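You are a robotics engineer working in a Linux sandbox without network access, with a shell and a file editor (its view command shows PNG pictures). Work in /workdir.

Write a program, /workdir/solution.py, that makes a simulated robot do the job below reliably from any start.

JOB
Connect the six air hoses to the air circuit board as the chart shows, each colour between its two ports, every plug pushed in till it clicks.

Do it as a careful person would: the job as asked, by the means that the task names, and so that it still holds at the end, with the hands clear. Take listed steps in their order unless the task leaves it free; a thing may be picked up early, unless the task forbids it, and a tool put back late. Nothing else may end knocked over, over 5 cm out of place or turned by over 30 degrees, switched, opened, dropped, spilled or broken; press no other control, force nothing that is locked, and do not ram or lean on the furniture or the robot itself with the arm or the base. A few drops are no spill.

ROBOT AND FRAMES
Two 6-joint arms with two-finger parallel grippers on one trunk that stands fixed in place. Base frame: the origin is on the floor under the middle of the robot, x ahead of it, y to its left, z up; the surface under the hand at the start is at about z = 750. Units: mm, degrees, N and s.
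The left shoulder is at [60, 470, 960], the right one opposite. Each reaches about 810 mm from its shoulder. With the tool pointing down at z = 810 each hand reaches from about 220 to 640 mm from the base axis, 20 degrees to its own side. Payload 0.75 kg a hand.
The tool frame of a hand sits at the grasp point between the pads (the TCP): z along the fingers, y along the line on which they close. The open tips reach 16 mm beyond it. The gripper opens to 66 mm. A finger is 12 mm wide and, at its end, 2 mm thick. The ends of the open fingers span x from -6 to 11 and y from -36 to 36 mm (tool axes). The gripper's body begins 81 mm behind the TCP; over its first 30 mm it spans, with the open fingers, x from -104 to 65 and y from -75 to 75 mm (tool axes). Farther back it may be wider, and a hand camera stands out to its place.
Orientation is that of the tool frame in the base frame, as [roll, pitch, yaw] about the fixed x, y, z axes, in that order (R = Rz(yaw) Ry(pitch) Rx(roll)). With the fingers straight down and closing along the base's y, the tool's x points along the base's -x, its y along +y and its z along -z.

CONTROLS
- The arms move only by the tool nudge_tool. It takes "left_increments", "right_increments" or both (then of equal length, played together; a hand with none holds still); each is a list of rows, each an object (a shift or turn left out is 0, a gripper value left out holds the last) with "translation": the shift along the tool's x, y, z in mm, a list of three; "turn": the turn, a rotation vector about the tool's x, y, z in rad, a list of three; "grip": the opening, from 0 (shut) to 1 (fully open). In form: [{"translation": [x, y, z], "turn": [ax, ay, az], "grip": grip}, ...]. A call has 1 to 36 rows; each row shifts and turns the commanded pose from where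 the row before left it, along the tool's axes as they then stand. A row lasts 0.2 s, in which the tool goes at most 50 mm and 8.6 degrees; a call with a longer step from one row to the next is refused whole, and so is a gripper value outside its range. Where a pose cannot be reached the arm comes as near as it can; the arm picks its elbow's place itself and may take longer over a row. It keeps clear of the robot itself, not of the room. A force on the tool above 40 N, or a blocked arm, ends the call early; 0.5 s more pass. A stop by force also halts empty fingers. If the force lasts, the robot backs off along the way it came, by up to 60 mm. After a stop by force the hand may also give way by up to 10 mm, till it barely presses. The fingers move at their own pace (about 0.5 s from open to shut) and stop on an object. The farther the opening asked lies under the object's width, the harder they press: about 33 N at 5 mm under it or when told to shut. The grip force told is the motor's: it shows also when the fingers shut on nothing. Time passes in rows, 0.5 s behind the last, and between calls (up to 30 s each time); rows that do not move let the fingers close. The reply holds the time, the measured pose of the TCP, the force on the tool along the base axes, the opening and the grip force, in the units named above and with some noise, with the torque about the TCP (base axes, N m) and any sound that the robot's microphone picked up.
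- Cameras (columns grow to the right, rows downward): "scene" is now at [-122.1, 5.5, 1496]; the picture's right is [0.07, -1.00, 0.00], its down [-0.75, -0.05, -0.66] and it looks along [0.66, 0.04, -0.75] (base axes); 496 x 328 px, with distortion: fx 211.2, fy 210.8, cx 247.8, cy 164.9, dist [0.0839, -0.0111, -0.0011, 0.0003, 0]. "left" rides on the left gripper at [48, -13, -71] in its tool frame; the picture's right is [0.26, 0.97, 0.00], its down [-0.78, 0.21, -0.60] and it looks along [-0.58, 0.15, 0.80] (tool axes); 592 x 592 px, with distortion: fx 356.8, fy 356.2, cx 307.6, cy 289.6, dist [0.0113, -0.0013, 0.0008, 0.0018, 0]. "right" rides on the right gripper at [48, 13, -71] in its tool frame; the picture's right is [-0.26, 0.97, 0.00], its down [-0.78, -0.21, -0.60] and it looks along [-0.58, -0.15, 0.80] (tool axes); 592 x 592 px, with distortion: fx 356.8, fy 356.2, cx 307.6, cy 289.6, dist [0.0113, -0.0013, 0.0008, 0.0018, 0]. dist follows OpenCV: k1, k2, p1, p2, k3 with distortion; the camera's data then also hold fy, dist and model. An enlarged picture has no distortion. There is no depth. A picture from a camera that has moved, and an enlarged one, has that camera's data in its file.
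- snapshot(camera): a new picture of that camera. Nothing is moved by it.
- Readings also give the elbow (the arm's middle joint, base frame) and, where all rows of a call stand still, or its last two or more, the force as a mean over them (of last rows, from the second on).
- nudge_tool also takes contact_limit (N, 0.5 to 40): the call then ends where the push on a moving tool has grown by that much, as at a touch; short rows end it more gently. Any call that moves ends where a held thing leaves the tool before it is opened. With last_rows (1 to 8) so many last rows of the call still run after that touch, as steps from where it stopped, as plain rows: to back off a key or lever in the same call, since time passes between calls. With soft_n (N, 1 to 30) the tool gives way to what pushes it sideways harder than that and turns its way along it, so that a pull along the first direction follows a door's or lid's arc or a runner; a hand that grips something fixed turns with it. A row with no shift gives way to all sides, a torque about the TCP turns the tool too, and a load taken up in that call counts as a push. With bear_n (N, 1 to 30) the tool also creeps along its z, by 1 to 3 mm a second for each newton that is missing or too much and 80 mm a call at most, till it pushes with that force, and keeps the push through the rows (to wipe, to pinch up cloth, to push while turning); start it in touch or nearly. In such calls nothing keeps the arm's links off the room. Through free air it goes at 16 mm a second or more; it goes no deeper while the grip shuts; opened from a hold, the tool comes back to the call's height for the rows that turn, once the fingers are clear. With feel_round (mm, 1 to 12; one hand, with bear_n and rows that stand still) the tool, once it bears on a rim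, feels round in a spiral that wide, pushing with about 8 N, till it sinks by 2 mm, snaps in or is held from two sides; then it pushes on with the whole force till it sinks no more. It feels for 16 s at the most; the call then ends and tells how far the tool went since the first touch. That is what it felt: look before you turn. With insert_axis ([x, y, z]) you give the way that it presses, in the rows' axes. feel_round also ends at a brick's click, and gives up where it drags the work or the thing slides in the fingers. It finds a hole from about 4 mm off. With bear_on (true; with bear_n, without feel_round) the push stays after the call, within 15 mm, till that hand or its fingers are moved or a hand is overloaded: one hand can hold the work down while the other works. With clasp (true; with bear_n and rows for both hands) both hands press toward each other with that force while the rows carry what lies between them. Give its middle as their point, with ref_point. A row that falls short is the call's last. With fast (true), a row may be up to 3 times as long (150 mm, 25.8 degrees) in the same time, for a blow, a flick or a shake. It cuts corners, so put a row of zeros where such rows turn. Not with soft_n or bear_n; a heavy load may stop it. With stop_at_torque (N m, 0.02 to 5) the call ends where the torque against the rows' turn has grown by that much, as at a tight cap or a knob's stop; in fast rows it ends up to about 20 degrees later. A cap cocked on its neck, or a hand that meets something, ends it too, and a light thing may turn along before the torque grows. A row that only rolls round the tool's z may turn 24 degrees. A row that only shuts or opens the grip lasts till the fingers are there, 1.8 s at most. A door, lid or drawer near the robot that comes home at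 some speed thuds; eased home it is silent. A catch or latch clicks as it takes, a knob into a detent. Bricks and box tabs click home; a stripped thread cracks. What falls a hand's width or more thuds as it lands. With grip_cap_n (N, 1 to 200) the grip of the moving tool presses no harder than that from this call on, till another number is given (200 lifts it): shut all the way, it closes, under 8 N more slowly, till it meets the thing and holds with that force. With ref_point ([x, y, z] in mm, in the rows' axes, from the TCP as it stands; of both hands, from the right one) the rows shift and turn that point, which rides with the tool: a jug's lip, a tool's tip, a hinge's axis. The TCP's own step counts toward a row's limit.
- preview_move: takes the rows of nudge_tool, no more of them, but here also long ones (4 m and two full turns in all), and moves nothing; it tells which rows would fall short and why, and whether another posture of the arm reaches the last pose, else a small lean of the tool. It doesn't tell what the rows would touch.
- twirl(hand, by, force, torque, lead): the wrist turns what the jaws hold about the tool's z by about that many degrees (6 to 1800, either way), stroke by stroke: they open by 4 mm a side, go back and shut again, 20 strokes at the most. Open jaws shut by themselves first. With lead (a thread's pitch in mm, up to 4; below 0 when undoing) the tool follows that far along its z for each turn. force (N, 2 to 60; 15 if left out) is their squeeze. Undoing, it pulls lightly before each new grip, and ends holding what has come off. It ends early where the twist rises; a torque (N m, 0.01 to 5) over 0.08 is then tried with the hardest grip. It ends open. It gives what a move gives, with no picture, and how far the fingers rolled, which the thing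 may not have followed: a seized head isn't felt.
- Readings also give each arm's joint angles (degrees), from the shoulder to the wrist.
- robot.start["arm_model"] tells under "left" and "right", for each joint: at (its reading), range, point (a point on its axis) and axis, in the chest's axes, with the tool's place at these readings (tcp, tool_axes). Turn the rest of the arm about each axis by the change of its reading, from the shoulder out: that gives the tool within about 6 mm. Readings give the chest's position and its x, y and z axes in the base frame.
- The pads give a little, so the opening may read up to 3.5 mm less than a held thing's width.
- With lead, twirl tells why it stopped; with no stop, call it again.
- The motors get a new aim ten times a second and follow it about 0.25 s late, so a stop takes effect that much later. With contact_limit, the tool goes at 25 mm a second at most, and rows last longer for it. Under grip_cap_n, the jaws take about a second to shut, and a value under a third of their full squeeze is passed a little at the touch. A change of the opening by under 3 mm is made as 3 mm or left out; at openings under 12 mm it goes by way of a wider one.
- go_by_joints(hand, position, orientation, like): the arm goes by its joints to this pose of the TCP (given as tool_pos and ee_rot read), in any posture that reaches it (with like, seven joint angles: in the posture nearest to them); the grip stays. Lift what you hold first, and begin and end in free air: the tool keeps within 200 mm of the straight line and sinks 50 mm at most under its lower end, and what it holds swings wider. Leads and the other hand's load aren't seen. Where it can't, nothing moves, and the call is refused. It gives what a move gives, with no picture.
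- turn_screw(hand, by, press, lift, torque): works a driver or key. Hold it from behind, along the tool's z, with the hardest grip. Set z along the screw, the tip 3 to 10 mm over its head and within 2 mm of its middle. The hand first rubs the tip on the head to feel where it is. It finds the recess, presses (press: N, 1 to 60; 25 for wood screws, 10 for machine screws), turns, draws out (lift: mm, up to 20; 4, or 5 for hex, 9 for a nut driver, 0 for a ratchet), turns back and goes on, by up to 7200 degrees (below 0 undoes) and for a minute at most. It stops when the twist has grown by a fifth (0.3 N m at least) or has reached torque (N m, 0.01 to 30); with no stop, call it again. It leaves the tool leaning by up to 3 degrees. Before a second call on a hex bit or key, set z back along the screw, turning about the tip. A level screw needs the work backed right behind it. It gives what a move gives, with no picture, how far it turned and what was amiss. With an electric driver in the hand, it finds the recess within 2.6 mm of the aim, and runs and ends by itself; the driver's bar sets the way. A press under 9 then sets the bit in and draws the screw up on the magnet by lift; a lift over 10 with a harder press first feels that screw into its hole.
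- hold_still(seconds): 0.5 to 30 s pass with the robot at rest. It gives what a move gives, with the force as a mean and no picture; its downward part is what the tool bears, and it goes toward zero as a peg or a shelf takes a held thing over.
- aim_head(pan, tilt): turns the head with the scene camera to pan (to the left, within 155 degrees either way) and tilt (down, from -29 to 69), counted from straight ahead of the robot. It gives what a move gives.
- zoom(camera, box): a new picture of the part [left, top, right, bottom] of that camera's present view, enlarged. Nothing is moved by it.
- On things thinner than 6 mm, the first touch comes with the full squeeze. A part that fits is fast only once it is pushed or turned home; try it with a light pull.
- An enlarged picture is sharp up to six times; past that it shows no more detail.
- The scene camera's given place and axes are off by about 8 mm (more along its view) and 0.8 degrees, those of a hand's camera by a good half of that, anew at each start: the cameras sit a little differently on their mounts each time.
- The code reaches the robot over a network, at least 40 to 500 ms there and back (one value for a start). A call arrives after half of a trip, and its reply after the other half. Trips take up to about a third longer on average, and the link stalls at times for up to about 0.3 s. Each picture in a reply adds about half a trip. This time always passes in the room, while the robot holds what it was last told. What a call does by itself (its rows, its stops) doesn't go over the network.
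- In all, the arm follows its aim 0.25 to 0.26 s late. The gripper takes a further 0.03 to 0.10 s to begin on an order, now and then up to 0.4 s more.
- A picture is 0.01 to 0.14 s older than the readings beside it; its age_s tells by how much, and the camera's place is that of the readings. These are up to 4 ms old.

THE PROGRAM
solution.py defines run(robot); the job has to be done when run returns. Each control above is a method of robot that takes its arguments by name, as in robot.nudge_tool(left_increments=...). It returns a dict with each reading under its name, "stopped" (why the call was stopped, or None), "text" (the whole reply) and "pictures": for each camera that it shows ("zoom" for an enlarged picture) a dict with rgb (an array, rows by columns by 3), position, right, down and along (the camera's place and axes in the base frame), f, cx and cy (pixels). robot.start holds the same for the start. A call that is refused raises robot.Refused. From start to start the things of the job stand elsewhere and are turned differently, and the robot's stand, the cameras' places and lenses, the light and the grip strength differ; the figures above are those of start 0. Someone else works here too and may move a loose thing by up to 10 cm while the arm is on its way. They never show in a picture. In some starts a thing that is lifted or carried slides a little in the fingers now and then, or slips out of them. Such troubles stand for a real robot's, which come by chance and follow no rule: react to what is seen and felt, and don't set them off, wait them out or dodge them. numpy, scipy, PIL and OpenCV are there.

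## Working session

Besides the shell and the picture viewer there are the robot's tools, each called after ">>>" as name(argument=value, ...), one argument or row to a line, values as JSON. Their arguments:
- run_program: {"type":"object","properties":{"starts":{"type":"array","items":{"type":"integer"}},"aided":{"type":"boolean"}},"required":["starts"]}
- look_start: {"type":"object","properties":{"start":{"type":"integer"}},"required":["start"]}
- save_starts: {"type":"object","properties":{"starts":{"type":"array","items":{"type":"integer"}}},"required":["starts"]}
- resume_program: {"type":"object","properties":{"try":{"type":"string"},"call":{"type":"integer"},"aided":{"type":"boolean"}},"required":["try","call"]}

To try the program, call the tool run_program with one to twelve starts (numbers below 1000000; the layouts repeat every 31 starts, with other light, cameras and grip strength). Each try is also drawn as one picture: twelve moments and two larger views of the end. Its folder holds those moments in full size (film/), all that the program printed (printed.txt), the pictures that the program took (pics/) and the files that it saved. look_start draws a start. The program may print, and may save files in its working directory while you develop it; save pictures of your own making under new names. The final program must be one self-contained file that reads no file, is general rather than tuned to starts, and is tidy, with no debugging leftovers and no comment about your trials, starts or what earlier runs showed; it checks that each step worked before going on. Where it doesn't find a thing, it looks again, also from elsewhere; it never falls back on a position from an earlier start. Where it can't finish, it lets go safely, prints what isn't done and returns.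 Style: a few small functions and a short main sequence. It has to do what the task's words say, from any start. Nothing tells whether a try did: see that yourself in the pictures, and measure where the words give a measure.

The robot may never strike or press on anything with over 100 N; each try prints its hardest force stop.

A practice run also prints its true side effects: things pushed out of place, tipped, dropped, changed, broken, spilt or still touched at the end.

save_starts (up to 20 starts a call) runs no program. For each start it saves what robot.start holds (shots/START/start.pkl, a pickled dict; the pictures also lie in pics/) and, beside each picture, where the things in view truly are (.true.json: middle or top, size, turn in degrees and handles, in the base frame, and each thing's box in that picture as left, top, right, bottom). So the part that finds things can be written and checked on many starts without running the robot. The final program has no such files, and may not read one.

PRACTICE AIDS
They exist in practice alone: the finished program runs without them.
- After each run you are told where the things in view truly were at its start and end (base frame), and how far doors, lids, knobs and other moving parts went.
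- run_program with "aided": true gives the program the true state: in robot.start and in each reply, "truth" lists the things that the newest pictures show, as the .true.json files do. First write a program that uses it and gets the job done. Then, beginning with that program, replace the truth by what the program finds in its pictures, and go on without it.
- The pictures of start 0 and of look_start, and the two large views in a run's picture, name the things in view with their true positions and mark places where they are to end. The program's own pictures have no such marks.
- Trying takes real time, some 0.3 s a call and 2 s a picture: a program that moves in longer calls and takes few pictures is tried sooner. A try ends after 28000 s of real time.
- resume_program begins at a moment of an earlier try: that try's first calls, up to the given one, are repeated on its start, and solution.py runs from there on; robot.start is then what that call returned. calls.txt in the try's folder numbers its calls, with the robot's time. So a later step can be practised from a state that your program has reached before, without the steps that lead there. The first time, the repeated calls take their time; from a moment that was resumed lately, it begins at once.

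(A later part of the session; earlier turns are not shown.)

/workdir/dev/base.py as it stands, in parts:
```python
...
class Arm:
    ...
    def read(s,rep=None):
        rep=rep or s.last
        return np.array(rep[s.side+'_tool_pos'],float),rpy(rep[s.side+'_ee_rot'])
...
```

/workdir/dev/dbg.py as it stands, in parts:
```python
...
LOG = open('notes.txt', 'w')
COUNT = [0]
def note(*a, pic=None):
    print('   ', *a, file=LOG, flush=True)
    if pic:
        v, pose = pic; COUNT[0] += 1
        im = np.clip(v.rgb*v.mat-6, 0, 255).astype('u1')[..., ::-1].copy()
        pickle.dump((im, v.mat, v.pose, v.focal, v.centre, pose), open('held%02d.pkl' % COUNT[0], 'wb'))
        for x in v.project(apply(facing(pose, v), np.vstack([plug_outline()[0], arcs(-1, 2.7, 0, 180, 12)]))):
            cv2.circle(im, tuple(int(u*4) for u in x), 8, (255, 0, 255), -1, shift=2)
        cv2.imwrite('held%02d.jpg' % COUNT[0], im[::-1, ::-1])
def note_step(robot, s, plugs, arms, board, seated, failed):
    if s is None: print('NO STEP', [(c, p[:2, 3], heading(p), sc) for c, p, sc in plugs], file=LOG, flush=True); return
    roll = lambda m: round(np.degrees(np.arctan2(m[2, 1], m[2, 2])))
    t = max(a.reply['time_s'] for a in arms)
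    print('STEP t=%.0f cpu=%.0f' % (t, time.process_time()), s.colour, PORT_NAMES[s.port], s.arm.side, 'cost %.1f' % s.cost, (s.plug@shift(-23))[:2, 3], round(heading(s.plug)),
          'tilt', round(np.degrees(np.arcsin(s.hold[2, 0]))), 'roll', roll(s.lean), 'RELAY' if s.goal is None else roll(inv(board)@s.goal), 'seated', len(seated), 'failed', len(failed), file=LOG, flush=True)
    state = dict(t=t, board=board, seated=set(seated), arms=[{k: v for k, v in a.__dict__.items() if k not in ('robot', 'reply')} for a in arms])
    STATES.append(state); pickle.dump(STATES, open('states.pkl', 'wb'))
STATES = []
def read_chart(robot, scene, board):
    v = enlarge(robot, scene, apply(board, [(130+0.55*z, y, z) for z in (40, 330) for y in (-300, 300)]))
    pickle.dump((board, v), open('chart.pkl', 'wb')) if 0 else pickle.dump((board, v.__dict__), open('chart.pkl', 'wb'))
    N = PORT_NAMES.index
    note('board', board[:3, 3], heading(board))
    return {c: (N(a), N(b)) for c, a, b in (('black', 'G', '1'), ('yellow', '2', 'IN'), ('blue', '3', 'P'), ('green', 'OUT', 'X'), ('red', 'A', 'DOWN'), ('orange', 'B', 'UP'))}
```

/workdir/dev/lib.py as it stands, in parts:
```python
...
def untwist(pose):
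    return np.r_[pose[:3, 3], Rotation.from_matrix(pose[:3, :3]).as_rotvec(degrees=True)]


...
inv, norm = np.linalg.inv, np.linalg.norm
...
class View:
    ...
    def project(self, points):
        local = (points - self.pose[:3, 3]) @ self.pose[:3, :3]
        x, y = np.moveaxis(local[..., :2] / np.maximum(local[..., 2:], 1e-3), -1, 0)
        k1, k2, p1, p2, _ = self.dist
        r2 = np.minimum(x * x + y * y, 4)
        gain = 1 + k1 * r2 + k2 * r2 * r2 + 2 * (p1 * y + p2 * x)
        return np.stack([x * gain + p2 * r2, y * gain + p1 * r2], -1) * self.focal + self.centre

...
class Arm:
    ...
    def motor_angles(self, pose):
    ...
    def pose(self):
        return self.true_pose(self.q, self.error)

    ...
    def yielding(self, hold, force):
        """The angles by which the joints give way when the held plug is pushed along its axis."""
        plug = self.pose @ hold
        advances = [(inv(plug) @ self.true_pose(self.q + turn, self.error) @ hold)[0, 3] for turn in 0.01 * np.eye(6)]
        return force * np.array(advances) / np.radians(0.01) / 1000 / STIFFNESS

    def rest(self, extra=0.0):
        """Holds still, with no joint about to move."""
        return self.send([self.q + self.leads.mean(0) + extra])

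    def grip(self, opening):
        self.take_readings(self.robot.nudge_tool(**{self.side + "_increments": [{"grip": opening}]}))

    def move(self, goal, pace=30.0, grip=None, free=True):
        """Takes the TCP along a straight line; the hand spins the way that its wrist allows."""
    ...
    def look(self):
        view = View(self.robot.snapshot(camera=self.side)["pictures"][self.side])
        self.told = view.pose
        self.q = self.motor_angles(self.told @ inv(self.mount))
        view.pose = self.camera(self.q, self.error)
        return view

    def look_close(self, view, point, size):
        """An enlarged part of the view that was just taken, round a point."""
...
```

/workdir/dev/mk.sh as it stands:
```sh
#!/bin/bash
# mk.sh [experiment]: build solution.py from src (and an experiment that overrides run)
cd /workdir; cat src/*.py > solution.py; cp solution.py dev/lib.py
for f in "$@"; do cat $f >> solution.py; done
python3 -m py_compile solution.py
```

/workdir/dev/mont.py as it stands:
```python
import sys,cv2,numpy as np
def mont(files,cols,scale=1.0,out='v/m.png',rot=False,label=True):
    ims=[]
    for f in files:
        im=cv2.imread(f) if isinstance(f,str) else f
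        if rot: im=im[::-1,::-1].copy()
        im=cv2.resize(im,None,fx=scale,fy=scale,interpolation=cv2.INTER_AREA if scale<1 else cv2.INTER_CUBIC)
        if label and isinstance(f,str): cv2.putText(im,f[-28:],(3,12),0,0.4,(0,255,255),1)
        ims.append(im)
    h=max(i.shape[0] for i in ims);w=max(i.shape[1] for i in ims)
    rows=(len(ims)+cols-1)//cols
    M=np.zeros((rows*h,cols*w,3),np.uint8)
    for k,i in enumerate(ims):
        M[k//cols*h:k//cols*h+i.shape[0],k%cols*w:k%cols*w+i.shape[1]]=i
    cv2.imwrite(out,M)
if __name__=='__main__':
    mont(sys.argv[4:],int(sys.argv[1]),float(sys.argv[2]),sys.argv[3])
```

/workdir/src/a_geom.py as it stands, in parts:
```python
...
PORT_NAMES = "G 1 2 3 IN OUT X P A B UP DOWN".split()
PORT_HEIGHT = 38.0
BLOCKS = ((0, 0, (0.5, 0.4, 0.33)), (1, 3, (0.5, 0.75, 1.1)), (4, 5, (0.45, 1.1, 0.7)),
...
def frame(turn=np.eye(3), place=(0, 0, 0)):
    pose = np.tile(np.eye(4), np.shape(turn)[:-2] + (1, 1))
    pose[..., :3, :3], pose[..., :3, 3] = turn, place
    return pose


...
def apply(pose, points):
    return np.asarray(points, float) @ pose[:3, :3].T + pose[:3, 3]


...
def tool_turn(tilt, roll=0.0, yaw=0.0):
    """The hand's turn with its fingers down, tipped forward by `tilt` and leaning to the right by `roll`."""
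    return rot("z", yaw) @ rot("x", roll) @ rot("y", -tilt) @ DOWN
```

```bash
cd /workdir; ls runs/030_start5 | head -50 | tr '\n' ' '; cat runs/030_start5/notes.txt | cut -c1-230 | head -150
```

```text
calls.txt chart.pkl film film.png held01.jpg held01.pkl held02.jpg held02.pkl held03.jpg held03.pkl held04.jpg held04.pkl held05.jpg held05.pkl held06.jpg held06.pkl held07.jpg held07.pkl held08.jpg held08.pkl held09.jpg held09.pkl held10.jpg held10.pkl held11.jpg held11.pkl held12.jpg held12.pkl held13.jpg held13.pkl held14.jpg held14.pkl held15.jpg held15.pkl held16.jpg held16.pkl notes.txt pics printed.txt solution.py states.pkl     board [ 510.3 -111.4  788. ] -0.6263992821208596
    cal left 5 9.6 0.7 True
    cal left 1 6.6 1.1 True
    cal left 5 11.8 1.6 True
    cal left 3 10.1 1.3 True
    fingers [1. 1.]
    cal left 2 5.7 1.1 True
    [-0.7  0.6 -0.7  0.5  1.3 -1.8 10.4  0.9 -2.8 -4.6  0.3 12.  -0.1 -0.2 -0.2]
    cal right 5 11.8 1.2 True
    cal right 4 2.6 0.5 True
    cal right 6 3.1 0.8 True
    cal right 3 2.7 1.0 True
    fingers [1. 1.]
    cal right 2 10.8 0.7 True
    [-0.1  0.4  0.9 -0.8 -1.1 -0.7  3.2  4.9  3.1  2.4 -4.6  3.8 -0.1 -0.3  0.2]
STEP t=36 cpu=10 yellow IN right cost 4.7 [ 442.3 -184.1] -92 tilt 25 roll 0 0 seated 0 failed 0
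    look [(array([-2.7,  4.4, -3. ]), np.float64(0.63))]
    down -4 [-0.7  0.3 -1.8] [-7.1, -6.9, 6.1]
    down -8 [-1.1  1.4 -2. ] [-8.9, -8.3, 11.1]
    width 10.8
    cal right 4 3.5 1.5 True
    held [ 1.7 -0.2  0.2  0.   1.6 -1. ] [ 5.5 -0.7 -0.5  0.  -1.5  0. ] 0.32 0.67
    enter [-2.9 -0.6  0.5] [-2.2 -0.1 -0.2] [ 0.6 -0.1  0.1] [3.4 0.1 0.2] [ 4.3  0.1 -0.2] [ 4.6  0.1 -0.3] [ 4.6  0.1 -0.2]
    push 30 [ 3.7 -0.7  2.5 -0.4 -0.9  0.6] [-32.3, -6.4, -6.4] 0
    push 36 [ 6.1  0.5  4.4 -0.9 -2.1  1.2] [-35.3, 0.4, -7.5] 0
    push 42 [15.2  1.7 11.9 -1.7 -4.9  2.6] [-35.4, -5.4, -11.1] 0
    pull [-1.1 -0.8  0.5  0.3 -1.  -0.2] [22.1, 21.5, -9.2]
    STOP right ['stopped in row 4 (right hand): the force on the tool passed its limit at 40 N (the readings are from after the stop); the commanded pose is now the me']
    cal right 3 1.6 1.8 True
STEP t=90 cpu=18 yellow 2 left cost 4.8 [451.3 118.8] 36 tilt 25 roll 0 0 seated 0 failed 1
    look [(array([-1.4, -6. , -0. ]), np.float64(0.6))]
    down -4 [-1.2 -0.6 -3. ] [1.3, -2.2, 4.2]
    down -8 [-0.9 -1.8 -3. ] [-12.0, 12.9, 10.4]
    width 10.8
    cal left 3 1.4 0.8 True
    held [ 2.1  0.8  0.2 -0.   1.8  1.9] [ 7.   1.2 -1.5  0.  -0.   0. ] 0.25 0.71
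    enter [-2.5  0.1  0.2] [-1.8  0.1 -0.1] [ 0.8  0.5 -0.1] [ 2.8  0.6 -0.3] [ 4.8  0.4 -0.1] [ 5.   0.5 -0.1] [ 5.1  0.6 -0.1]
    push 30 [ 4.3  0.1  2.2  0.4 -1.1 -0.6] [-31.5, 5.3, -5.8] 0
    STOP left ['stopped in row 1 (left hand): the force on the tool passed its limit at 40 N (the readings are from after the stop); the commanded pose is now the mea']
    push 36 [ 5.  -0.7  3.4  0.7 -1.9 -0.8] [3.5, -4.5, 4.1] 0
    push 42 [10.8 -1.2  7.   1.6 -3.9 -2. ] [-38.9, 8.0, -6.6] 0
    STOP left ['stopped in row 2 (left hand): the force on the tool passed its limit at 40 N (the readings are from after the stop); the commanded pose is now the mea']
    pull [-9.1 -1.2 -0.7 -0.5  1.2  1.2] [-2.6, 3.9, 1.0]
    cal left 2 0.7 0.8 True
    held [-3.4 -0.6 -1.5 -0.  -1.2 -1.3] [-1.   0.9 -3.9 -0.   2.2 -0. ] 0.47 0.7
    enter [-3.  -0.6 -0.6] [-2.2 -0.6 -1. ] [-0.4  0.5 -0.8] [ 2.4 -0.2 -0.3] [ 4.5 -0.1 -0.1] [ 4.8 -0.1 -0.2] [ 5.  -0.3 -0.4]
    push 30 [ 7.2  0.2  3.6  0.1 -1.6 -0.6] [-25.8, -2.7, -4.5] 1
    pull [-0.4  0.4  0.4 -0.  -0.8 -0.3] [18.6, -18.5, -6.1]
STEP t=156 cpu=26 red DOWN right cost 5.1 [ 325.5 -398.1] -83 tilt 15 roll 0 0 seated 1 failed 1
    look [(array([-2.5,  4. , -3. ]), np.float64(0.84))]
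    down -4 [ 0.7 -0.1 -0. ] [-9.8, -2.0, 24.6]
    width 17.6
STEP t=182 cpu=32 blue P right cost 5.6 [ 336.8 -228. ] -86 tilt 25 roll 0 0 seated 1 failed 2
    look [(array([-1.6,  4.9, -3. ]), np.float64(0.77))]
    down -4 [ 1.  -0.5 -0. ] [0.3, 2.9, 15.1]
    width 10.8
    cal right 4 1.5 1.4 True
    held [-1.6  0.1  2.6 -0.  -0.6 -0.3] [ 4.2 -1.6 -0.9  0.  -3.   0. ] 0.12 0.79
    enter [-3.2  0.6  0.2] [-2.  -0.4 -1.2] [-1.5  0.7 -1.4] [-1.4  0.8 -1.4] [-1.4  0.8 -1.2] [-1.4  0.8 -1.1] [-1.3  0.8 -1.1]
    enter [-2.1  1.3  1.7] [-1.3  0.5  0.3] [-0.5 -0.8 -1.2] [ 0.4 -0.3 -1.1] [ 0.7 -0.3 -1.2] [ 1.8 -0.3 -0.1] [ 5.7 -0.5 -0.2]
    push 30 [ 5.1  0.2  1.1  0.1 -0.9  0.8] [-30.1, -1.8, -8.7] 1
    pull [-2.4 -0.3  0.7  0.  -0.7  0.2] [18.1, 10.2, -7.9]
STEP t=239 cpu=39 blue 3 left cost -0.9 [357.9  66.4] 69 tilt 25 roll 0 -10 seated 2 failed 2
    look [(array([-3.3, -4.5,  4.5]), np.float64(0.49))]
    down -4 [-0.9 -1.1 -2.1] [1.0, -1.9, 2.3]
    down -8 [-0.9 -1.5 -3.4] [-0.4, -1.3, 7.0]
    width 10.8
    cal left 2 1.4 1.2 True
    held [2.5 0.2 0.4 0.  1.4 0.8] [ 7.1  1.2 -1.4  0.   0.   0. ] 0.25 0.62
    enter [-3.2 -0.2 -0.1] [-2.1  0.8 -0.2] [ 1.   0.6 -0.2] [ 2.9  0.8 -0.1] [ 4.7  0.9 -0.2] [ 5.7  0.7 -0.2] [ 6.3  0.8 -0.2]
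    STOP left ['stopped in row 2 (left hand): the force on the tool passed its limit at 40 N (the readings are from after the stop); the commanded pose is now the mea']
    push 30 [ 5.  -0.6  2.8  0.3 -1.  -0.5] [-3.5, 4.5, 3.0] 1
    pull [-0.8  0.7  0.5 -0.2 -0.7 -0.6] [22.9, -22.2, -4.8]
STEP t=286 cpu=44 black G left cost 6.4 [295.1  42.3] 68 tilt 25 roll 0 0 seated 3 failed 2
    look [(array([-1.9, -3.5,  4.5]), np.float64(0.28))]
    down -4 [-1.5 -0.9 -3.4] [-4.3, 6.6, 2.3]
    down -8 [-1.9 -1.4 -3.5] [-4.4, 9.7, 7.3]
    width 10.8
    cal left 2 2.7 1.2 True
    held [ 3.5  0.6  1.6 -0.1 -0.2  1.5] [ 6.5  1.4  2.2  0.  -6.   0. ] 0.35 0.59
    enter [-2.4 -1.1  1. ] [-1.5 -0.2  0.5] [ 1.6  0.3 -0.2] [4.5 0.7 0.1] [5.5 0.4 0. ] [ 6.5  0.3 -0.2] [ 6.7  0.4 -0.2]
    push 30 [ 3.1  0.1  1.8  0.1 -0.6 -0.6] [-32.8, 2.2, -6.3] 0
    STOP left ['stopped in row 1 (left hand): the force on the tool passed its limit at 40 N (the readings are from after the stop); the commanded pose is now the mea']
    push 36 [ 4.2 -0.4  2.5  0.2 -0.9 -0.8] [-2.2, 1.9, 2.6] 0
    STOP left ['stopped in row 2 (left hand): the force on the tool passed its limit at 40 N (the readings are from after the stop); the commanded pose is now the mea']
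    push 42 [ 8.  -0.8  4.1  0.3 -1.9 -1.5] [-1.0, 2.8, 1.8] 1
    pull [-1.5  0.7  0.4 -0.3 -0.7 -0.4] [22.5, -15.4, -8.0]
STEP t=333 cpu=50 black 1 left cost -1.2 [278.9  63.3] -143 tilt 25 roll 0 0 seated 4 failed 2
    look [(array([-7.3,  3.7, -3. ]), np.float64(0.4))]
    down -4 [ 0.  1. -3.] [-6.2, 8.1, 2.6]
    down -8 [-0.3  1.5 -3.7] [5.4, -1.2, 12.5]
    width 11.0
    cal left 1 0.2 1.3 True
    held [ 2.3  0.5  0.9 -0.   1.8  1.2] [ 4.   1.7 -1.2  0.   3.   0. ] 0.2 0.57
    enter [-2.8 -0.3 -0.5] [-1.4  0.1  1.2] [ 1.  -0.2  0.2] [ 2.4  0.1 -0. ] [4.4 0.3 0.1] [6.  0.2 0.1] [ 6.9 -0.  -0. ]
    push 30 [ 4.7  0.3  1.5 -0.3 -0.8 -0.3] [-28.1, -1.7, -4.4] 1
    pull [-0.6  0.1  0.4 -0.2 -0.9 -0.6] [18.4, -13.3, -6.2]
STEP t=382 cpu=53 green X right cost 6.6 [248.9 -42.1] -90 tilt 15 roll -10 0 seated 5 failed 2
    look [(array([-0. ,  7. , -1.5]), np.float64(0.87))]
    down -4 [ 0.6 -1.3  1.9] [4.1, 3.6, 14.2]
    width 10.8
    cal right 4 1.1 1.4 True
    held [-1.1 -0.  -0.7  0.   2.  -0.4] [-0.5  0.2 -1.5  0.   3.8  0. ] 0.49 0.68
    enter [-3.9 -1.4  0.2] [-3.1 -1.1  0.3] [0.9 0.1 0.3] [ 2.1 -0.   0.4] [ 4.4 -0.   0.2] [ 5.   0.  -0.1] [ 5.9  0.5 -0.1]
    push 30 [ 6.1 -0.2  2.1 -0.  -1.4  0.6] [-32.0, -2.8, -6.3] 1
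    pull [-3.8 -0.5  0.6  0.3 -0.7  0.3] [20.0, 11.5, -9.1]
STEP t=422 cpu=56 green OUT right cost -2.5 [287. -43.] 132 tilt 25 roll 0 0 seated 6 failed 2
    look [(array([-5.3, -3.9, -0. ]), np.float64(0.65))]
    down -4 [-0.   0.4 -0.4] [-7.4, -12.1, 12.1]
    width 11.0
    cal right 2 0.9 1.4 True
    held [  3.9  -1.3   4.1   0.  -11.5  -2.7] [ 0.9  0.9  1.8  0.  -3.8  0. ] 0.0 0.26
STEP t=458 cpu=59 green OUT right cost 2.4 [285.3 -44.1] 130 tilt 25 roll 0 0 seated 6 failed 3
    look [(array([-5.7, -3.4,  1.5]), np.float64(0.63))]
    down -4 [-0.3  0.5  0.1] [-7.5, -12.3, 14.1]
    width 10.8
    cal right 2 0.4 1.3 True
    held [-0.1  0.3  0.1  0.   3.8  0.4] [ 4.4 -1.1 -1.5  0.   1.5  0. ] 0.54 0.71
    enter [-3.3  1.5  0.4] [-2.9 -2.7 -2.7] [-2.9 -0.1 -2.7] [ 0.7 -0.1  0.5] [ 2.5  0.  -0. ] [4.8 0.2 0.1] [5.3 0.3 0. ]
    push 30 [ 5.7 -0.3  1.4 -0.1 -0.7  1.4] [-26.9, -0.8, -6.6] 1
    pull [-1.1 -0.4  0.7 -0.1 -1.   0.8] [24.1, 19.6, -10.0]
STEP t=501 cpu=61 red A right cost 8.6 [290.3 -87. ] 90 tilt 25 roll 0 0 seated 7 failed 3
    look [(array([-1.6, -4.3,  1.5]), np.float64(0.58))]
    down -4 [-1.3 -1.   0.2] [-2.6, -10.1, 17.6]
    width 11.0
    cal right 4 2.2 1.9 True
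    held [ 0.7 -0.8  0.7  0.   0.6 -1.3] [ 5.9 -1.7 -0.4  0.  -4.5  0. ] 0.16 0.72
    enter [-2.7  4.3 -0.4] [-10.2   2.8  -6.3] [-5.4 -1.6  4.4] [-7.3  4.8  0.3] [-1.5 -2.4  1.6] [-0.8  0.9  0.8] [ 1.6 -0.8  0.6]
    enter [-10.3   3.7  -4.5] [-7.4 -0.2  4.6] [-7.8  4.3  0.2] [-2.7 -2.3  1.4] [-1.4  3.   0.9] [-1.3  3.3  0.5] [-1.3  3.2  0. ]
    enter [-2.1  1.4 -0.2] [-1.7  1.1 -0.2] [-1.8  1.  -1.5] [-1.3  0.7 -0.2] [-1.3  1.  -0.5] [-1.4  1.  -1.2] [-1.3  1.  -0.9]
    cal right 4 0.7 1.5 True
    held [-0.1  0.5 -0.2 -0.   0.3  0.4] [ 2.5  0.  -0.5 -0.  -1.5  0. ] 0.26 0.7
    enter [-1.7 -0.7  2.5] [-2.7  0.9 -3.3] [-0.7 -0.8  2.1] [ 0.9 -0.4  0.6] [ 4.1 -0.4  0.8] [ 4.6 -0.3  0.5] [5.8 0.2 0.7]
    push 30 [ 0.7 -0.2 -0.4 -0.2  0.1  0.7] [-36.5, -3.6, -0.6] 0
    STOP right ['stopped in row 1 (right hand): the force on the tool passed its limit at 40 N (the readings are from after the stop); the commanded pose is now the me']
    push 36 [ 5.  -0.3  1.9  0.  -0.5  1.2] [2.6, 1.8, 3.5] 1
    pull [-9.1 -0.1  0.   0.  -0.2 -0.1] [5.1, 3.2, -2.3]
STEP t=596 cpu=64 red A right cost 6.9 [ 378.3 -219.9] 69 tilt 25 roll 10 0 seated 7 failed 4
    look [(array([ 0.5, -0.5,  4.5]), np.float64(0.53))]
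    down -4 [ 0.1 -0.7  1.4] [-0.3, -4.4, 14.0]
    width 10.8
    cal right 3 0.6 1.6 True
    held [ 0.7 -0.2 -1.5 -0.   2.5 -0.7] [ 6.5 -1.7 -2.9  0.  -3.   0. ] 0.13 0.68
    enter [-3.4  0.2 -0.4] [-2.   1.3 -0.4] [-0.4  0.1  0.4] [ 1.  -0.4  0.6] [ 3.7 -0.3  0.3] [ 4.1 -0.3  0.2] [ 4.4 -0.2 -0.1]
    push 30 [ 4.6 -0.   3.2 -0.  -0.8  0.3] [-25.9, 0.2, -6.1] 0
    push 36 [ 5.8  0.3  3.5 -0.1 -1.1  0.6] [-33.9, -1.1, -6.6] 0
    push 42 [19.1  0.8 12.8  0.2 -3.2  1.4] [-12.5, 2.1, 2.7] 1
    STOP right ['stopped in row 1 (right hand): the held thing left the tool; the commanded pose is now the measured one']
    pull [-11.2  -2.1  -3.9  -0.5   0.6   0.2] [8.9, 4.2, -4.7]
    cal right 3 0.8 1.8 True
```

View /workdir/runs/030_start5/film.png

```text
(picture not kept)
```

```bash
cd /workdir && tail -n +150 runs/030_start5/notes.txt | cut -c1-200; df -h . | tail -1; du -sh runs/030_start5; python3 - <<'E'
import sys;sys.path.insert(0,'dev')
from mont import mont
import glob
mont(sorted(glob.glob('runs/030_start5/held*.jpg')),6,0.45,'v/m.png')
E
ls runs/030_start5/pics/*.png | sed 's/.*\///' | tr '\n' ' ' | cut -c1-1500
```

```text
    cal right 3 0.8 1.8 True
STEP t=643 cpu=66 red DOWN right cost 5.9 [ 296.8 -427.8] -111 tilt 15 roll 0 0 seated 7 failed 5
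    look [(array([-3.9,  3.6, -1.5]), np.float64(0.85))]
    down -4 [-0.3  1.7 -0.1] [-3.6, -0.3, 23.7]
    width 12.2
    cal right 2 2.5 1.4 True
    held [-0.1 -0.4  0.3  0.   1.7 -1. ] [ 3.  -0.7 -0.8  0.  -0.   0. ] 0.53 0.75
    enter [-2.2 -0.8  0.5] [-1.  -0.1 -0.3] [ 1.2 -0.3  0.2] [ 3.1 -0.4 -0.1] [ 4.8 -0.4 -1.3] [ 5.3 -0.4 -1.7] [ 5.5 -0.4 -2.2]
    push 30 [ 9.9  0.3  4.8  0.2 -2.3  0.3] [-24.9, -1.2, -9.8] 0
    pull [-1.9  0.1  0.4  0.3 -0.6  0.2] [19.2, 2.9, -6.9]
STEP t=683 cpu=68 orange UP right cost 9.5 [ 211.  -302.2] -90 tilt 15 roll -20 0 seated 8 failed 5
    look [(array([-3.5,  6.4,  0. ]), np.float64(0.81))]
    down -4 [0.8 1.2 4.2] [6.4, -1.9, 36.1]
    width 10.8
    cal right 2 1.5 2.2 True
    held [-1.3 -0.6 -2.  -0.   2.5 -1.6] [ 0.5 -0.2 -2.5  0.   1.5  0. ] 0.47 0.72
    enter [-2.2  0.5  0.6] [-1.8 -0.9  0.2] [-0.2 -0.3  0.3] [ 0.8 -0.3  0.3] [ 4.  -0.3  0.4] [ 4.7 -0.1  0.1] [ 4.9 -0.1  0. ]
    push 30 [ 6.4  0.1  3.3  0.4 -1.4  0.2] [-28.8, -2.5, -6.3] 1
    pull [-3.9 -0.3  0.3  0.1 -0.8  0.4] [19.3, 4.0, -7.8]
STEP t=723 cpu=71 orange B right cost -2.4 [ 277.2 -234.6] 136 tilt 25 roll 0 0 seated 9 failed 5
    look [(array([-4.7, -3.7,  1.5]), np.float64(0.51))]
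    down -4 [-0.3  0.6 -0.4] [-3.6, -4.5, 16.1]
    width 11.0
    cal right 1 0.5 1.3 True
    held [ 0.2  0.   0.3 -0.   2.2 -0.3] [ 4.7 -1.2 -7.2  0.   6.8  0. ] 0.28 0.63
    enter [-2.3  1.6  1.5] [-4.7  0.1 -2.8] [-2.7 -1.  -1.5] [-0.7  0.3  0.6] [2.7 0.2 0.4] [3.8 0.3 0.5] [4.7 0.2 0.3]
    push 30 [ 5.9 -0.1  3.   0.2 -0.7  0.7] [-25.8, -3.7, -4.3] 1
    pull [-3.4 -0.1  0.5  0.2 -0.5  0.3] [19.0, 7.6, -6.9]
NO STEP []
/dev/vda        252G  2.1G   80G   3% /
81M	runs/030_start5
000_left.png 000_right.png 000_scene.png 007_scene.png 008_zoom.png 009_zoom.png 010_zoom.png 011_zoom.png 012_zoom.png 013_zoom.png 014_zoom.png 016_left.png 019_left.png 021_left.png 023_left.png 027_right.png 029_right.png 032_right.png 034_right.png 037_scene.png 038_zoom.png 039_zoom.png 040_zoom.png 041_zoom.png 042_zoom.png 043_zoom.png 047_right.png 060_right.png 061_zoom.png 086_right.png 092_scene.png 093_zoom.png 094_zoom.png 095_zoom.png 096_zoom.png 097_zoom.png 098_zoom.png 102_left.png 114_left.png 115_zoom.png 141_left.png 142_zoom.png 166_scene.png 167_zoom.png 168_zoom.png 169_zoom.png 170_zoom.png 171_zoom.png 172_zoom.png 176_right.png 187_scene.png 188_zoom.png 189_zoom.png 190_zoom.png 191_zoom.png 192_zoom.png 193_zoom.png 197_right.png 207_right.png 208_zoom.png 244_scene.png 245_zoom.png 246_zoom.png 247_zoom.png 248_zoom.png 249_zoom.png 250_zoom.png 253_left.png 264_left.png 265_zoom.png 289_scene.png 290_zoom.png 291_zoom.png 292_zoom.png 293_zoom.png 294_zoom.png 295_zoom.png 298_left.png 309_left.png 310_zoom.png 336_scene.png 337_zoom.png 338_zoom.png 339_zoom.png 340_zoom.png 341_zoom.png 342_zoom.png 345_left.png 356_left.png 357_zoom.png 379_scene.png 380_zoom.png 381_zoom.png 382_zoom.png 383_zoom.png 384_zoom.png 385_zoom.png 388_right.png 397_right.png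 398_zoom.png 420_scene.png 421_zoom.png 422_zoom.png 423_zoom.png 424_zoom.png 425_zoom.png 426_zoom.png 429_right.png 438_right.png 439_zoom.png 447_scene.png 448_zoom.png 449_zoom.png 450_
```

View /workdir/v/m.png

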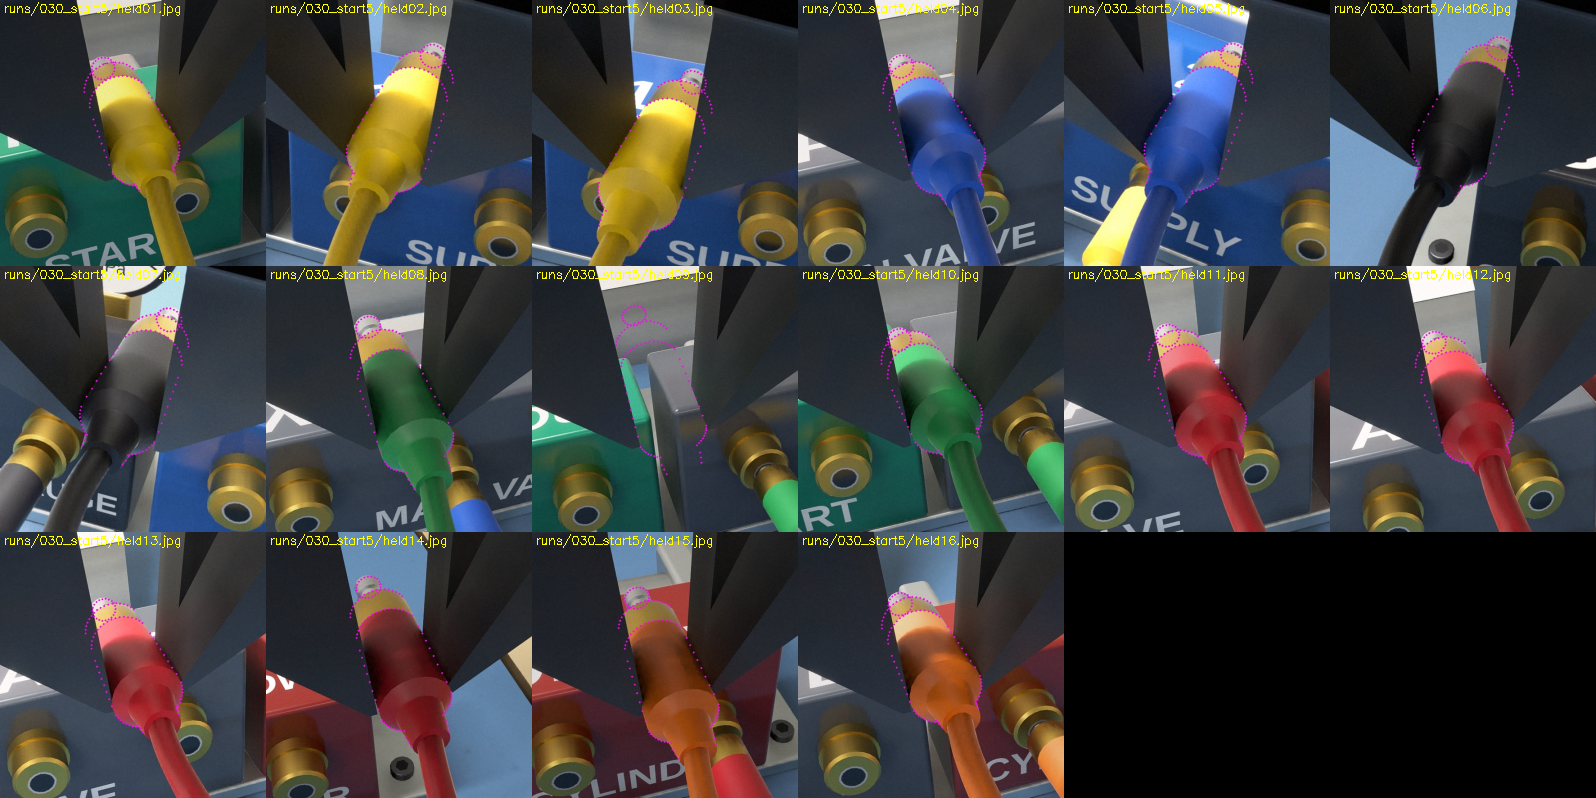

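```bash
cd /workdir && sed -i 's/^PORT_HEIGHT = 38.0/PORT_HEIGHT = 42.0/' src/a_geom.py && cat >> dev/dbg.py <<'E'

import glob, json, os
RESUME = None
class Spy:
    """Logs all calls; with RESUME = (run, call) the first calls are answered from that run's log."""
    def __init__(self, robot):
        self.robot, self.Refused, self.start, self.n, self.old = robot, robot.Refused, robot.start, 0, []
        self.file = open('spy.pkl', 'wb')
        if RESUME:
            self.old = load_spy(RESUME[0])[:RESUME[1] + 1]; self.start = self.restore(self.old[0][2])
        self.record('start', {}, self.start)
    def restore(self, r):
        return dict(r, pictures={k: dict(p, rgb=cv2.imdecode(p['rgb'], 1)) for k, p in r.get('pictures', {}).items()})
    def record(self, name, kw, r):
        if r is not None:
            r = dict(r, pictures={k: dict(p, rgb=cv2.imencode('.png', p['rgb'], [cv2.IMWRITE_PNG_COMPRESSION, 1])[1]) for k, p in r.get('pictures', {}).items()})
        pickle.dump((name, kw, r), self.file); self.file.flush()
    def __getattr__(self, name):
        def call(**kw):
            self.n += 1; CALL[0] = self.n
            if self.n < len(self.old):
                assert self.old[self.n][0] == name, (self.n, name, self.old[self.n][0])
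                pickle.dump(self.old[self.n], self.file)
                if self.old[self.n][2] is None: raise self.Refused('old')
                return self.restore(self.old[self.n][2])
            try: r = getattr(self.robot, name)(**kw)
            except self.Refused as e:
                self.record(name, kw, None); note('REFUSED', name, str(e)[:200]); raise
            self.record(name, kw, r)
            for l in r['text'].split('\n'):
                if l.startswith('heard'): note(l)
            return r
        return call
def load_spy(run):
    out = []
    with open(glob.glob('/workdir/runs/%03d_*/spy.pkl' % run)[0], 'rb') as f:
        while True:
            try: out.append(pickle.load(f))
            except EOFError: return out
main = run
def run(robot): main(Spy(robot))
E
sed -i "s/^COUNT = \[0\]/COUNT, CALL = [0], [0]/; s/    print('   ', \*a, file=LOG, flush=True)/    print('  #%d' % CALL[0], *a, file=LOG, flush=True)/; s/print('STEP t=%.0f cpu=%.0f' % (t, time.process_time())/print('STEP #%d t=%.0f' % (CALL[0], t)/" dev/dbg.py
python3 - <<'E'
s=open('/workdir/dev/dbg.py').read()
a=s.index("    state = dict(t=t");b=s.index("def read_chart")
s=s[:a]+s[b:]
open('/workdir/dev/dbg.py','w').write(s)
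E
cat > dev/e12.py <<'E'

class Done(Exception): pass
ARMS=[]
_cal=calibrate_at_board
def calibrate_at_board(a,b): ARMS.append((a,b));return _cal(a,b)
def side_view(arm,tag):
    o,board=[x for x in ARMS if x[0] is not arm][0]
    v=o.look();c=o.look_close(v,PORTP[0],130)
    cv2.imwrite('side_%s.jpg'%tag,np.clip(c.rgb*c.mat-6,0,255).astype('u1')[::-1,::-1,::-1])
    return [t['centre'] for t in o.robot.snapshot(camera=o.side).get('truth',[]) if t['name']=='yellow hose plug'] if 0 else ''
PORTP=[]
def push_home(arm,hold):
    o,board=[x for x in ARMS if x[0] is not arm][0]
    start=arm.pose@hold;PORTP.append(apply(start,(-18,0,0)))
    o.grip(1);o.move(frame(tool_turn(40,0,-90),PORTP[0]+(0,150,90)));o.move(frame(tool_turn(55,0,-80),PORTP[0]+(-25,95,50)))
    note('ready');side_view(arm,'00')
    raise Done
def run(robot):
    try: main(Spy(robot))
    except Done: pass
E
dev/mk.sh dev/dbg.py dev/e12.py
```

```text
(no output)
```

>>> run_program(
  starts=[5],
  aided=true,
)

```text
start 5: the program ran to its end; ended at 81 s after 68 calls; force stops 0; side effects: yellow hose b is still touched; picture: runs/031_start5/film.png
truly, at the start (base frame, mm): green air hose middle [262.0, 79.0, 753.0]; green hose plug middle [272.0, 199.0, 756.0], turned -178.0 degrees; green hose plug middle [253.0, -42.0, 756.0], turned -98.0 degrees; red air hose middle [311.0, -242.0, 753.0]; red hose plug middle [293.0, -86.0, 756.0], turned 174.0 degrees; red hose plug middle [330.0, -397.0, 756.0], turned 153.0 degrees; black air hose middle [265.0, -77.0, 753.0]; black hose plug middle [297.0, 40.0, 756.0], turned 163.0 degrees; black hose plug middle [240.0, -195.0, 756.0], turned 168.0 degrees; blue air hose middle [346.0, -48.0, 753.0]; blue hose plug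 middle [368.0, 131.0, 756.0], turned 170.0 degrees; blue hose plug middle [340.0, -228.0, 756.0], turned -179.0 degrees; yellow air hose middle [452.0, -43.0, 753.0]; yellow hose plug middle [460.0, 98.0, 756.0], turned -1.0 degrees; yellow hose plug middle [444.0, -184.0, 756.0], turned 176.0 degrees; tall black liner middle [466.0, 347.0, 781.0], turned -90.0 degrees
truly, at the end (base frame, mm): green air hose middle [262.0, 79.0, 753.0]; green hose plug middle [272.0, 199.0, 756.0], turned -178.0 degrees; green hose plug middle [253.0, -42.0, 756.0], turned -98.0 degrees; orange hose plug middle [216.0, -301.0, 756.0], turned -178.0 degrees; red air hose middle [311.0, -242.0, 753.0]; red hose plug middle [293.0, -86.0, 756.0], turned 174.0 degrees; red hose plug middle [330.0, -397.0, 756.0], turned 153.0 degrees; black air hose middle [265.0, -77.0, 753.0]; black hose plug middle [297.0, 40.0, 756.0], turned 163.0 degrees; black hose plug middle [240.0, -195.0, 756.0], turned 168.0 degrees; blue air hose middle [346.0, -48.0, 753.0]; blue hose plug middle [368.0, 131.0, 756.0], turned 170.0 degrees; blue hose plug middle [340.0, -228.0, 756.0], turned -179.0 degrees; yellow air hose middle [410.0, 11.0, 765.0]; yellow hose plug middle [492.0, -47.0, 791.0], turned 149.0 degrees; air circuit chart middle [754.0, -79.0, 906.0], turned -89.0 degrees
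```

```bash
cd /workdir && tail -9 runs/031_start5/notes.txt | cut -c1-200; tail -12 runs/031_start5/calls.txt
```

```text
  #30 [-0.   0.2  0.8 -0.8 -1.  -0.7 -0.4  4.4  5.1  2.4 -5.   3.7 -0.2 -0.2  0. ]
STEP #38 t=36 yellow IN right cost 4.7 [ 442.3 -184.1] -92 tilt 25 roll 0 0 seated 0 failed 0
  #41 look [(array([-1., -0., -3.]), np.float64(0.67)), (array([-0.6,  0.4, -1.5]), np.float64(0.67))]
  #45 down -4 [-0.   0.5  1.7] [-2.0, -0.6, 13.8]
  #46 width 11.0
  #50 cal right 3 3.2 1.9 True
  #51 held [-2.   0.2  1.1 -0.   0.3 -0.1] [ 0.5 -0.3  0.1  0.   0.7  0. ] 0.44 0.71
  #63 enter [-3.8 -1.2 -0. ] [-1.8 -0.8 -0.1] [ 0.9 -0.1  0.5] [ 2.6 -0.1  0.3] [5.1 0.1 0.2] [ 5.6 -0.   0.2] [ 5.9 -0.1  0.4]
  #66 ready
57 69.7 s nudge_tool
58 70.4 s nudge_tool
59 71.2 s nudge_tool
60 72.0 s nudge_tool
61 72.7 s nudge_tool
62 73.5 s nudge_tool
63 74.3 s nudge_tool
64 75.0 s nudge_tool
65 78.8 s nudge_tool
66 80.6 s nudge_tool
67 80.6 s snapshot
68 80.8 s zoom
```

View /workdir/runs/031_start5/side_00.jpg

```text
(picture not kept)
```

```bash
cd /workdir && cat > dev/e12.py <<'E'

RESUME=(31,66)
class Done(Exception): pass
ARMS=[]
_cal=calibrate_at_board
def calibrate_at_board(a,b): ARMS.append((a,b));return _cal(a,b)
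def side_view(arm,tag):
    o,board=[x for x in ARMS if x[0] is not arm][0]
    if len(PORTP)<2:
        v=o.look();m=v.project(PORTP[0]);PORTP.append([*(m-65).tolist(),*(m+65).tolist()])
    r=o.robot.zoom(camera=o.side,box=PORTP[1]);im=r['pictures']['zoom']['rgb'][::-1,::-1,::-1][130:470,30:560].copy()
    cv2.putText(im,tag,(5,330),0,1,(0,255,255),2);COUNT[0]+=1
    cv2.imwrite('side_%02d.jpg'%COUNT[0],im)
PORTP=[]
def push_home(arm,hold):
    o,board=[x for x in ARMS if x[0] is not arm][0]
    start=arm.pose@hold;PORTP.append(apply(start,(-18,0,0)))
    o.grip(1);o.move(frame(tool_turn(40,0,-90),PORTP[0]+(0,150,90)));o.move(frame(tool_turn(55,0,-80),PORTP[0]+(-25,95,50)))
    def show(tag,pic=True):
        print(tag,untwist(inv(start)@arm.pose@hold),arm.reply[arm.side+'_force'],arm.width,arm.snaps,arm.motor_angles(arm.command)-arm.q)
        if pic: side_view(arm,tag)
    experiment(arm,hold,start,show)
    raise Done
def run(robot):
    try: main(Spy(robot))
    except Done: pass
E
cat > dev/e13.py <<'E'
def experiment(arm,hold,start,show):
    show('start');print(arm.leads,arm.yielding(hold,30),arm.q)
    for f in (14,18,22,26,30,34,38):
        arm.rest(arm.yielding(hold,f));show('F%d'%f)
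        if arm.snaps: break
    arm.rest();show('rest')
    for f in (5,10,14,18,22,26,30):
        arm.rest(arm.yielding(hold,-f));show('P%d'%f,f in(10,18,26,30))
E
dev/mk.sh dev/dbg.py dev/e12.py dev/e13.py
```

```text
(no output)
```

>>> resume_program(
  try="031_start5",
  call=66,
  aided=true,
)

```text
start 5: the program ran to its end; ended at 100 s after 19 calls; force stops 0; side effects: yellow hose b is still touched; picture: runs/032_start5/film.png
truly, at the start (base frame, mm): green air hose middle [262.0, 79.0, 753.0]; green hose plug middle [272.0, 199.0, 756.0], turned -178.0 degrees; green hose plug middle [253.0, -42.0, 756.0], turned -98.0 degrees; red air hose middle [311.0, -242.0, 753.0]; red hose plug middle [293.0, -86.0, 756.0], turned 174.0 degrees; red hose plug middle [330.0, -397.0, 756.0], turned 153.0 degrees; black air hose middle [265.0, -77.0, 753.0]; black hose plug middle [297.0, 40.0, 756.0], turned 163.0 degrees; black hose plug middle [240.0, -195.0, 756.0], turned 168.0 degrees; blue air hose middle [346.0, -48.0, 753.0]; blue hose plug middle [368.0, 131.0, 756.0], turned 170.0 degrees; blue hose plug middle [340.0, -228.0, 756.0], turned -179.0 degrees; yellow air hose middle [452.0, -43.0, 753.0]; yellow hose plug middle [460.0, 98.0, 756.0], turned -1.0 degrees; yellow hose plug middle [444.0, -184.0, 756.0], turned 176.0 degrees; tall black liner middle [466.0, 347.0, 781.0], turned -90.0 degrees
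truly, at the end (base frame, mm): green air hose middle [262.0, 79.0, 753.0]; green hose plug middle [272.0, 199.0, 756.0], turned -178.0 degrees; green hose plug middle [253.0, -42.0, 756.0], turned -98.0 degrees; orange hose plug middle [216.0, -301.0, 756.0], turned -178.0 degrees; red air hose middle [311.0, -242.0, 753.0]; red hose plug middle [293.0, -86.0, 756.0], turned 174.0 degrees; red hose plug middle [330.0, -397.0, 756.0], turned 153.0 degrees; black air hose middle [265.0, -77.0, 753.0]; black hose plug middle [297.0, 40.0, 756.0], turned 163.0 degrees; black hose plug middle [240.0, -195.0, 756.0], turned 168.0 degrees; blue air hose middle [339.0, -46.0, 753.0]; blue hose plug middle [366.0, 132.0, 756.0], turned -19.0 degrees; blue hose plug middle [340.0, -227.0, 756.0], turned -178.0 degrees; yellow air hose middle [336.0, 81.0, 762.0]; yellow hose plug middle [451.0, 130.0, 756.0], turned -79.0 degrees; yellow hose plug middle [351.0, 21.0, 767.0], turned -34.0 degrees
start [ 0.  0. -0. -0. -0. -0.] [-23.1, -10.1, -1.6] 10.8 0 [-1.9 -2.2 -0.9 -1.7 -1.4 -0.3]
[[-0.  -2.8 -0.7 -0.5 -0.4  0. ]
 [ 0.1 -0.4  0.1 -0.2  0.3  0.2]] [-4.9 -0.8 -1.2 -5.1 -1.6  0. ] [ 51.   61.3  52.8 -24.6  52.4  65.7]
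F14 [ 1.  -0.  -0.3  0.3  0.1 -0.2] [-18.5, -3.4, -2.7] 10.8 0 [-2.1 -2.1 -0.7 -2.9 -0.7  0.2]
F18 [ 4.8 -0.2  1.8 -0.1 -0.9  0.4] [-18.9, -2.5, -7.2] 10.8 1 [-2.9 -2.2 -0.9 -2.2 -0.8  0.1]
rest [ 4.9 -0.   2.  -0.  -0.9  0.4] [3.6, 7.2, -0.1] 10.8 1 [ 0.  -1.6 -0.3 -0.4  0.   0.2]
P5 [ 4.8  0.   2.1 -0.  -0.8  0.5] [4.8, 1.0, 0.6] 10.8 1 [ 0.8 -1.4 -0.1  0.4  0.2  0.3]
P10 [ 4.6  0.1  2.2  0.1 -0.8  0.4] [10.0, 0.3, 1.3] 10.8 1 [ 1.6 -1.3  0.1  1.3  0.5 -0.1]
P14 [ 2.6  0.1  1.9  0.3 -0.5 -0.2] [11.6, -1.2, 3.2] 10.8 1 [ 2.1 -1.1  0.2  1.7  0.5 -0.4]
P18 [-20.2  13.3  -2.9   0.7   1.9   0.3] [2.3, 4.5, -0.8] 11.0 1 [ 1.  -1.   0.2  0.1 -0.1  0.2]
P22 [-50.1  30.4  -8.1   1.5   4.5   0.7] [5.0, 0.2, 1.1] 10.8 1 [ 1.  -1.   0.1  0.6  0.2 -0.7]
P26 [-80.4  40.5 -16.5   2.2   8.1  -0.6] [6.5, 5.3, -0.4] 10.8 1 [ 2.3 -1.3  0.   0.6 -0.1 -1.5]
P30 [-140.7   68.2  -26.8    2.5   12.8    2.4] [3.7, 7.5, -2.5] 10.8 1 [ 0.2 -1.5 -0.5  0.1  0.6  0.4]
```

```bash
cd /workdir && python3 dev/mont.py 3 0.8 v/m.png runs/032_start5/side_0[1-6].jpg
```

```text
(no output)
```

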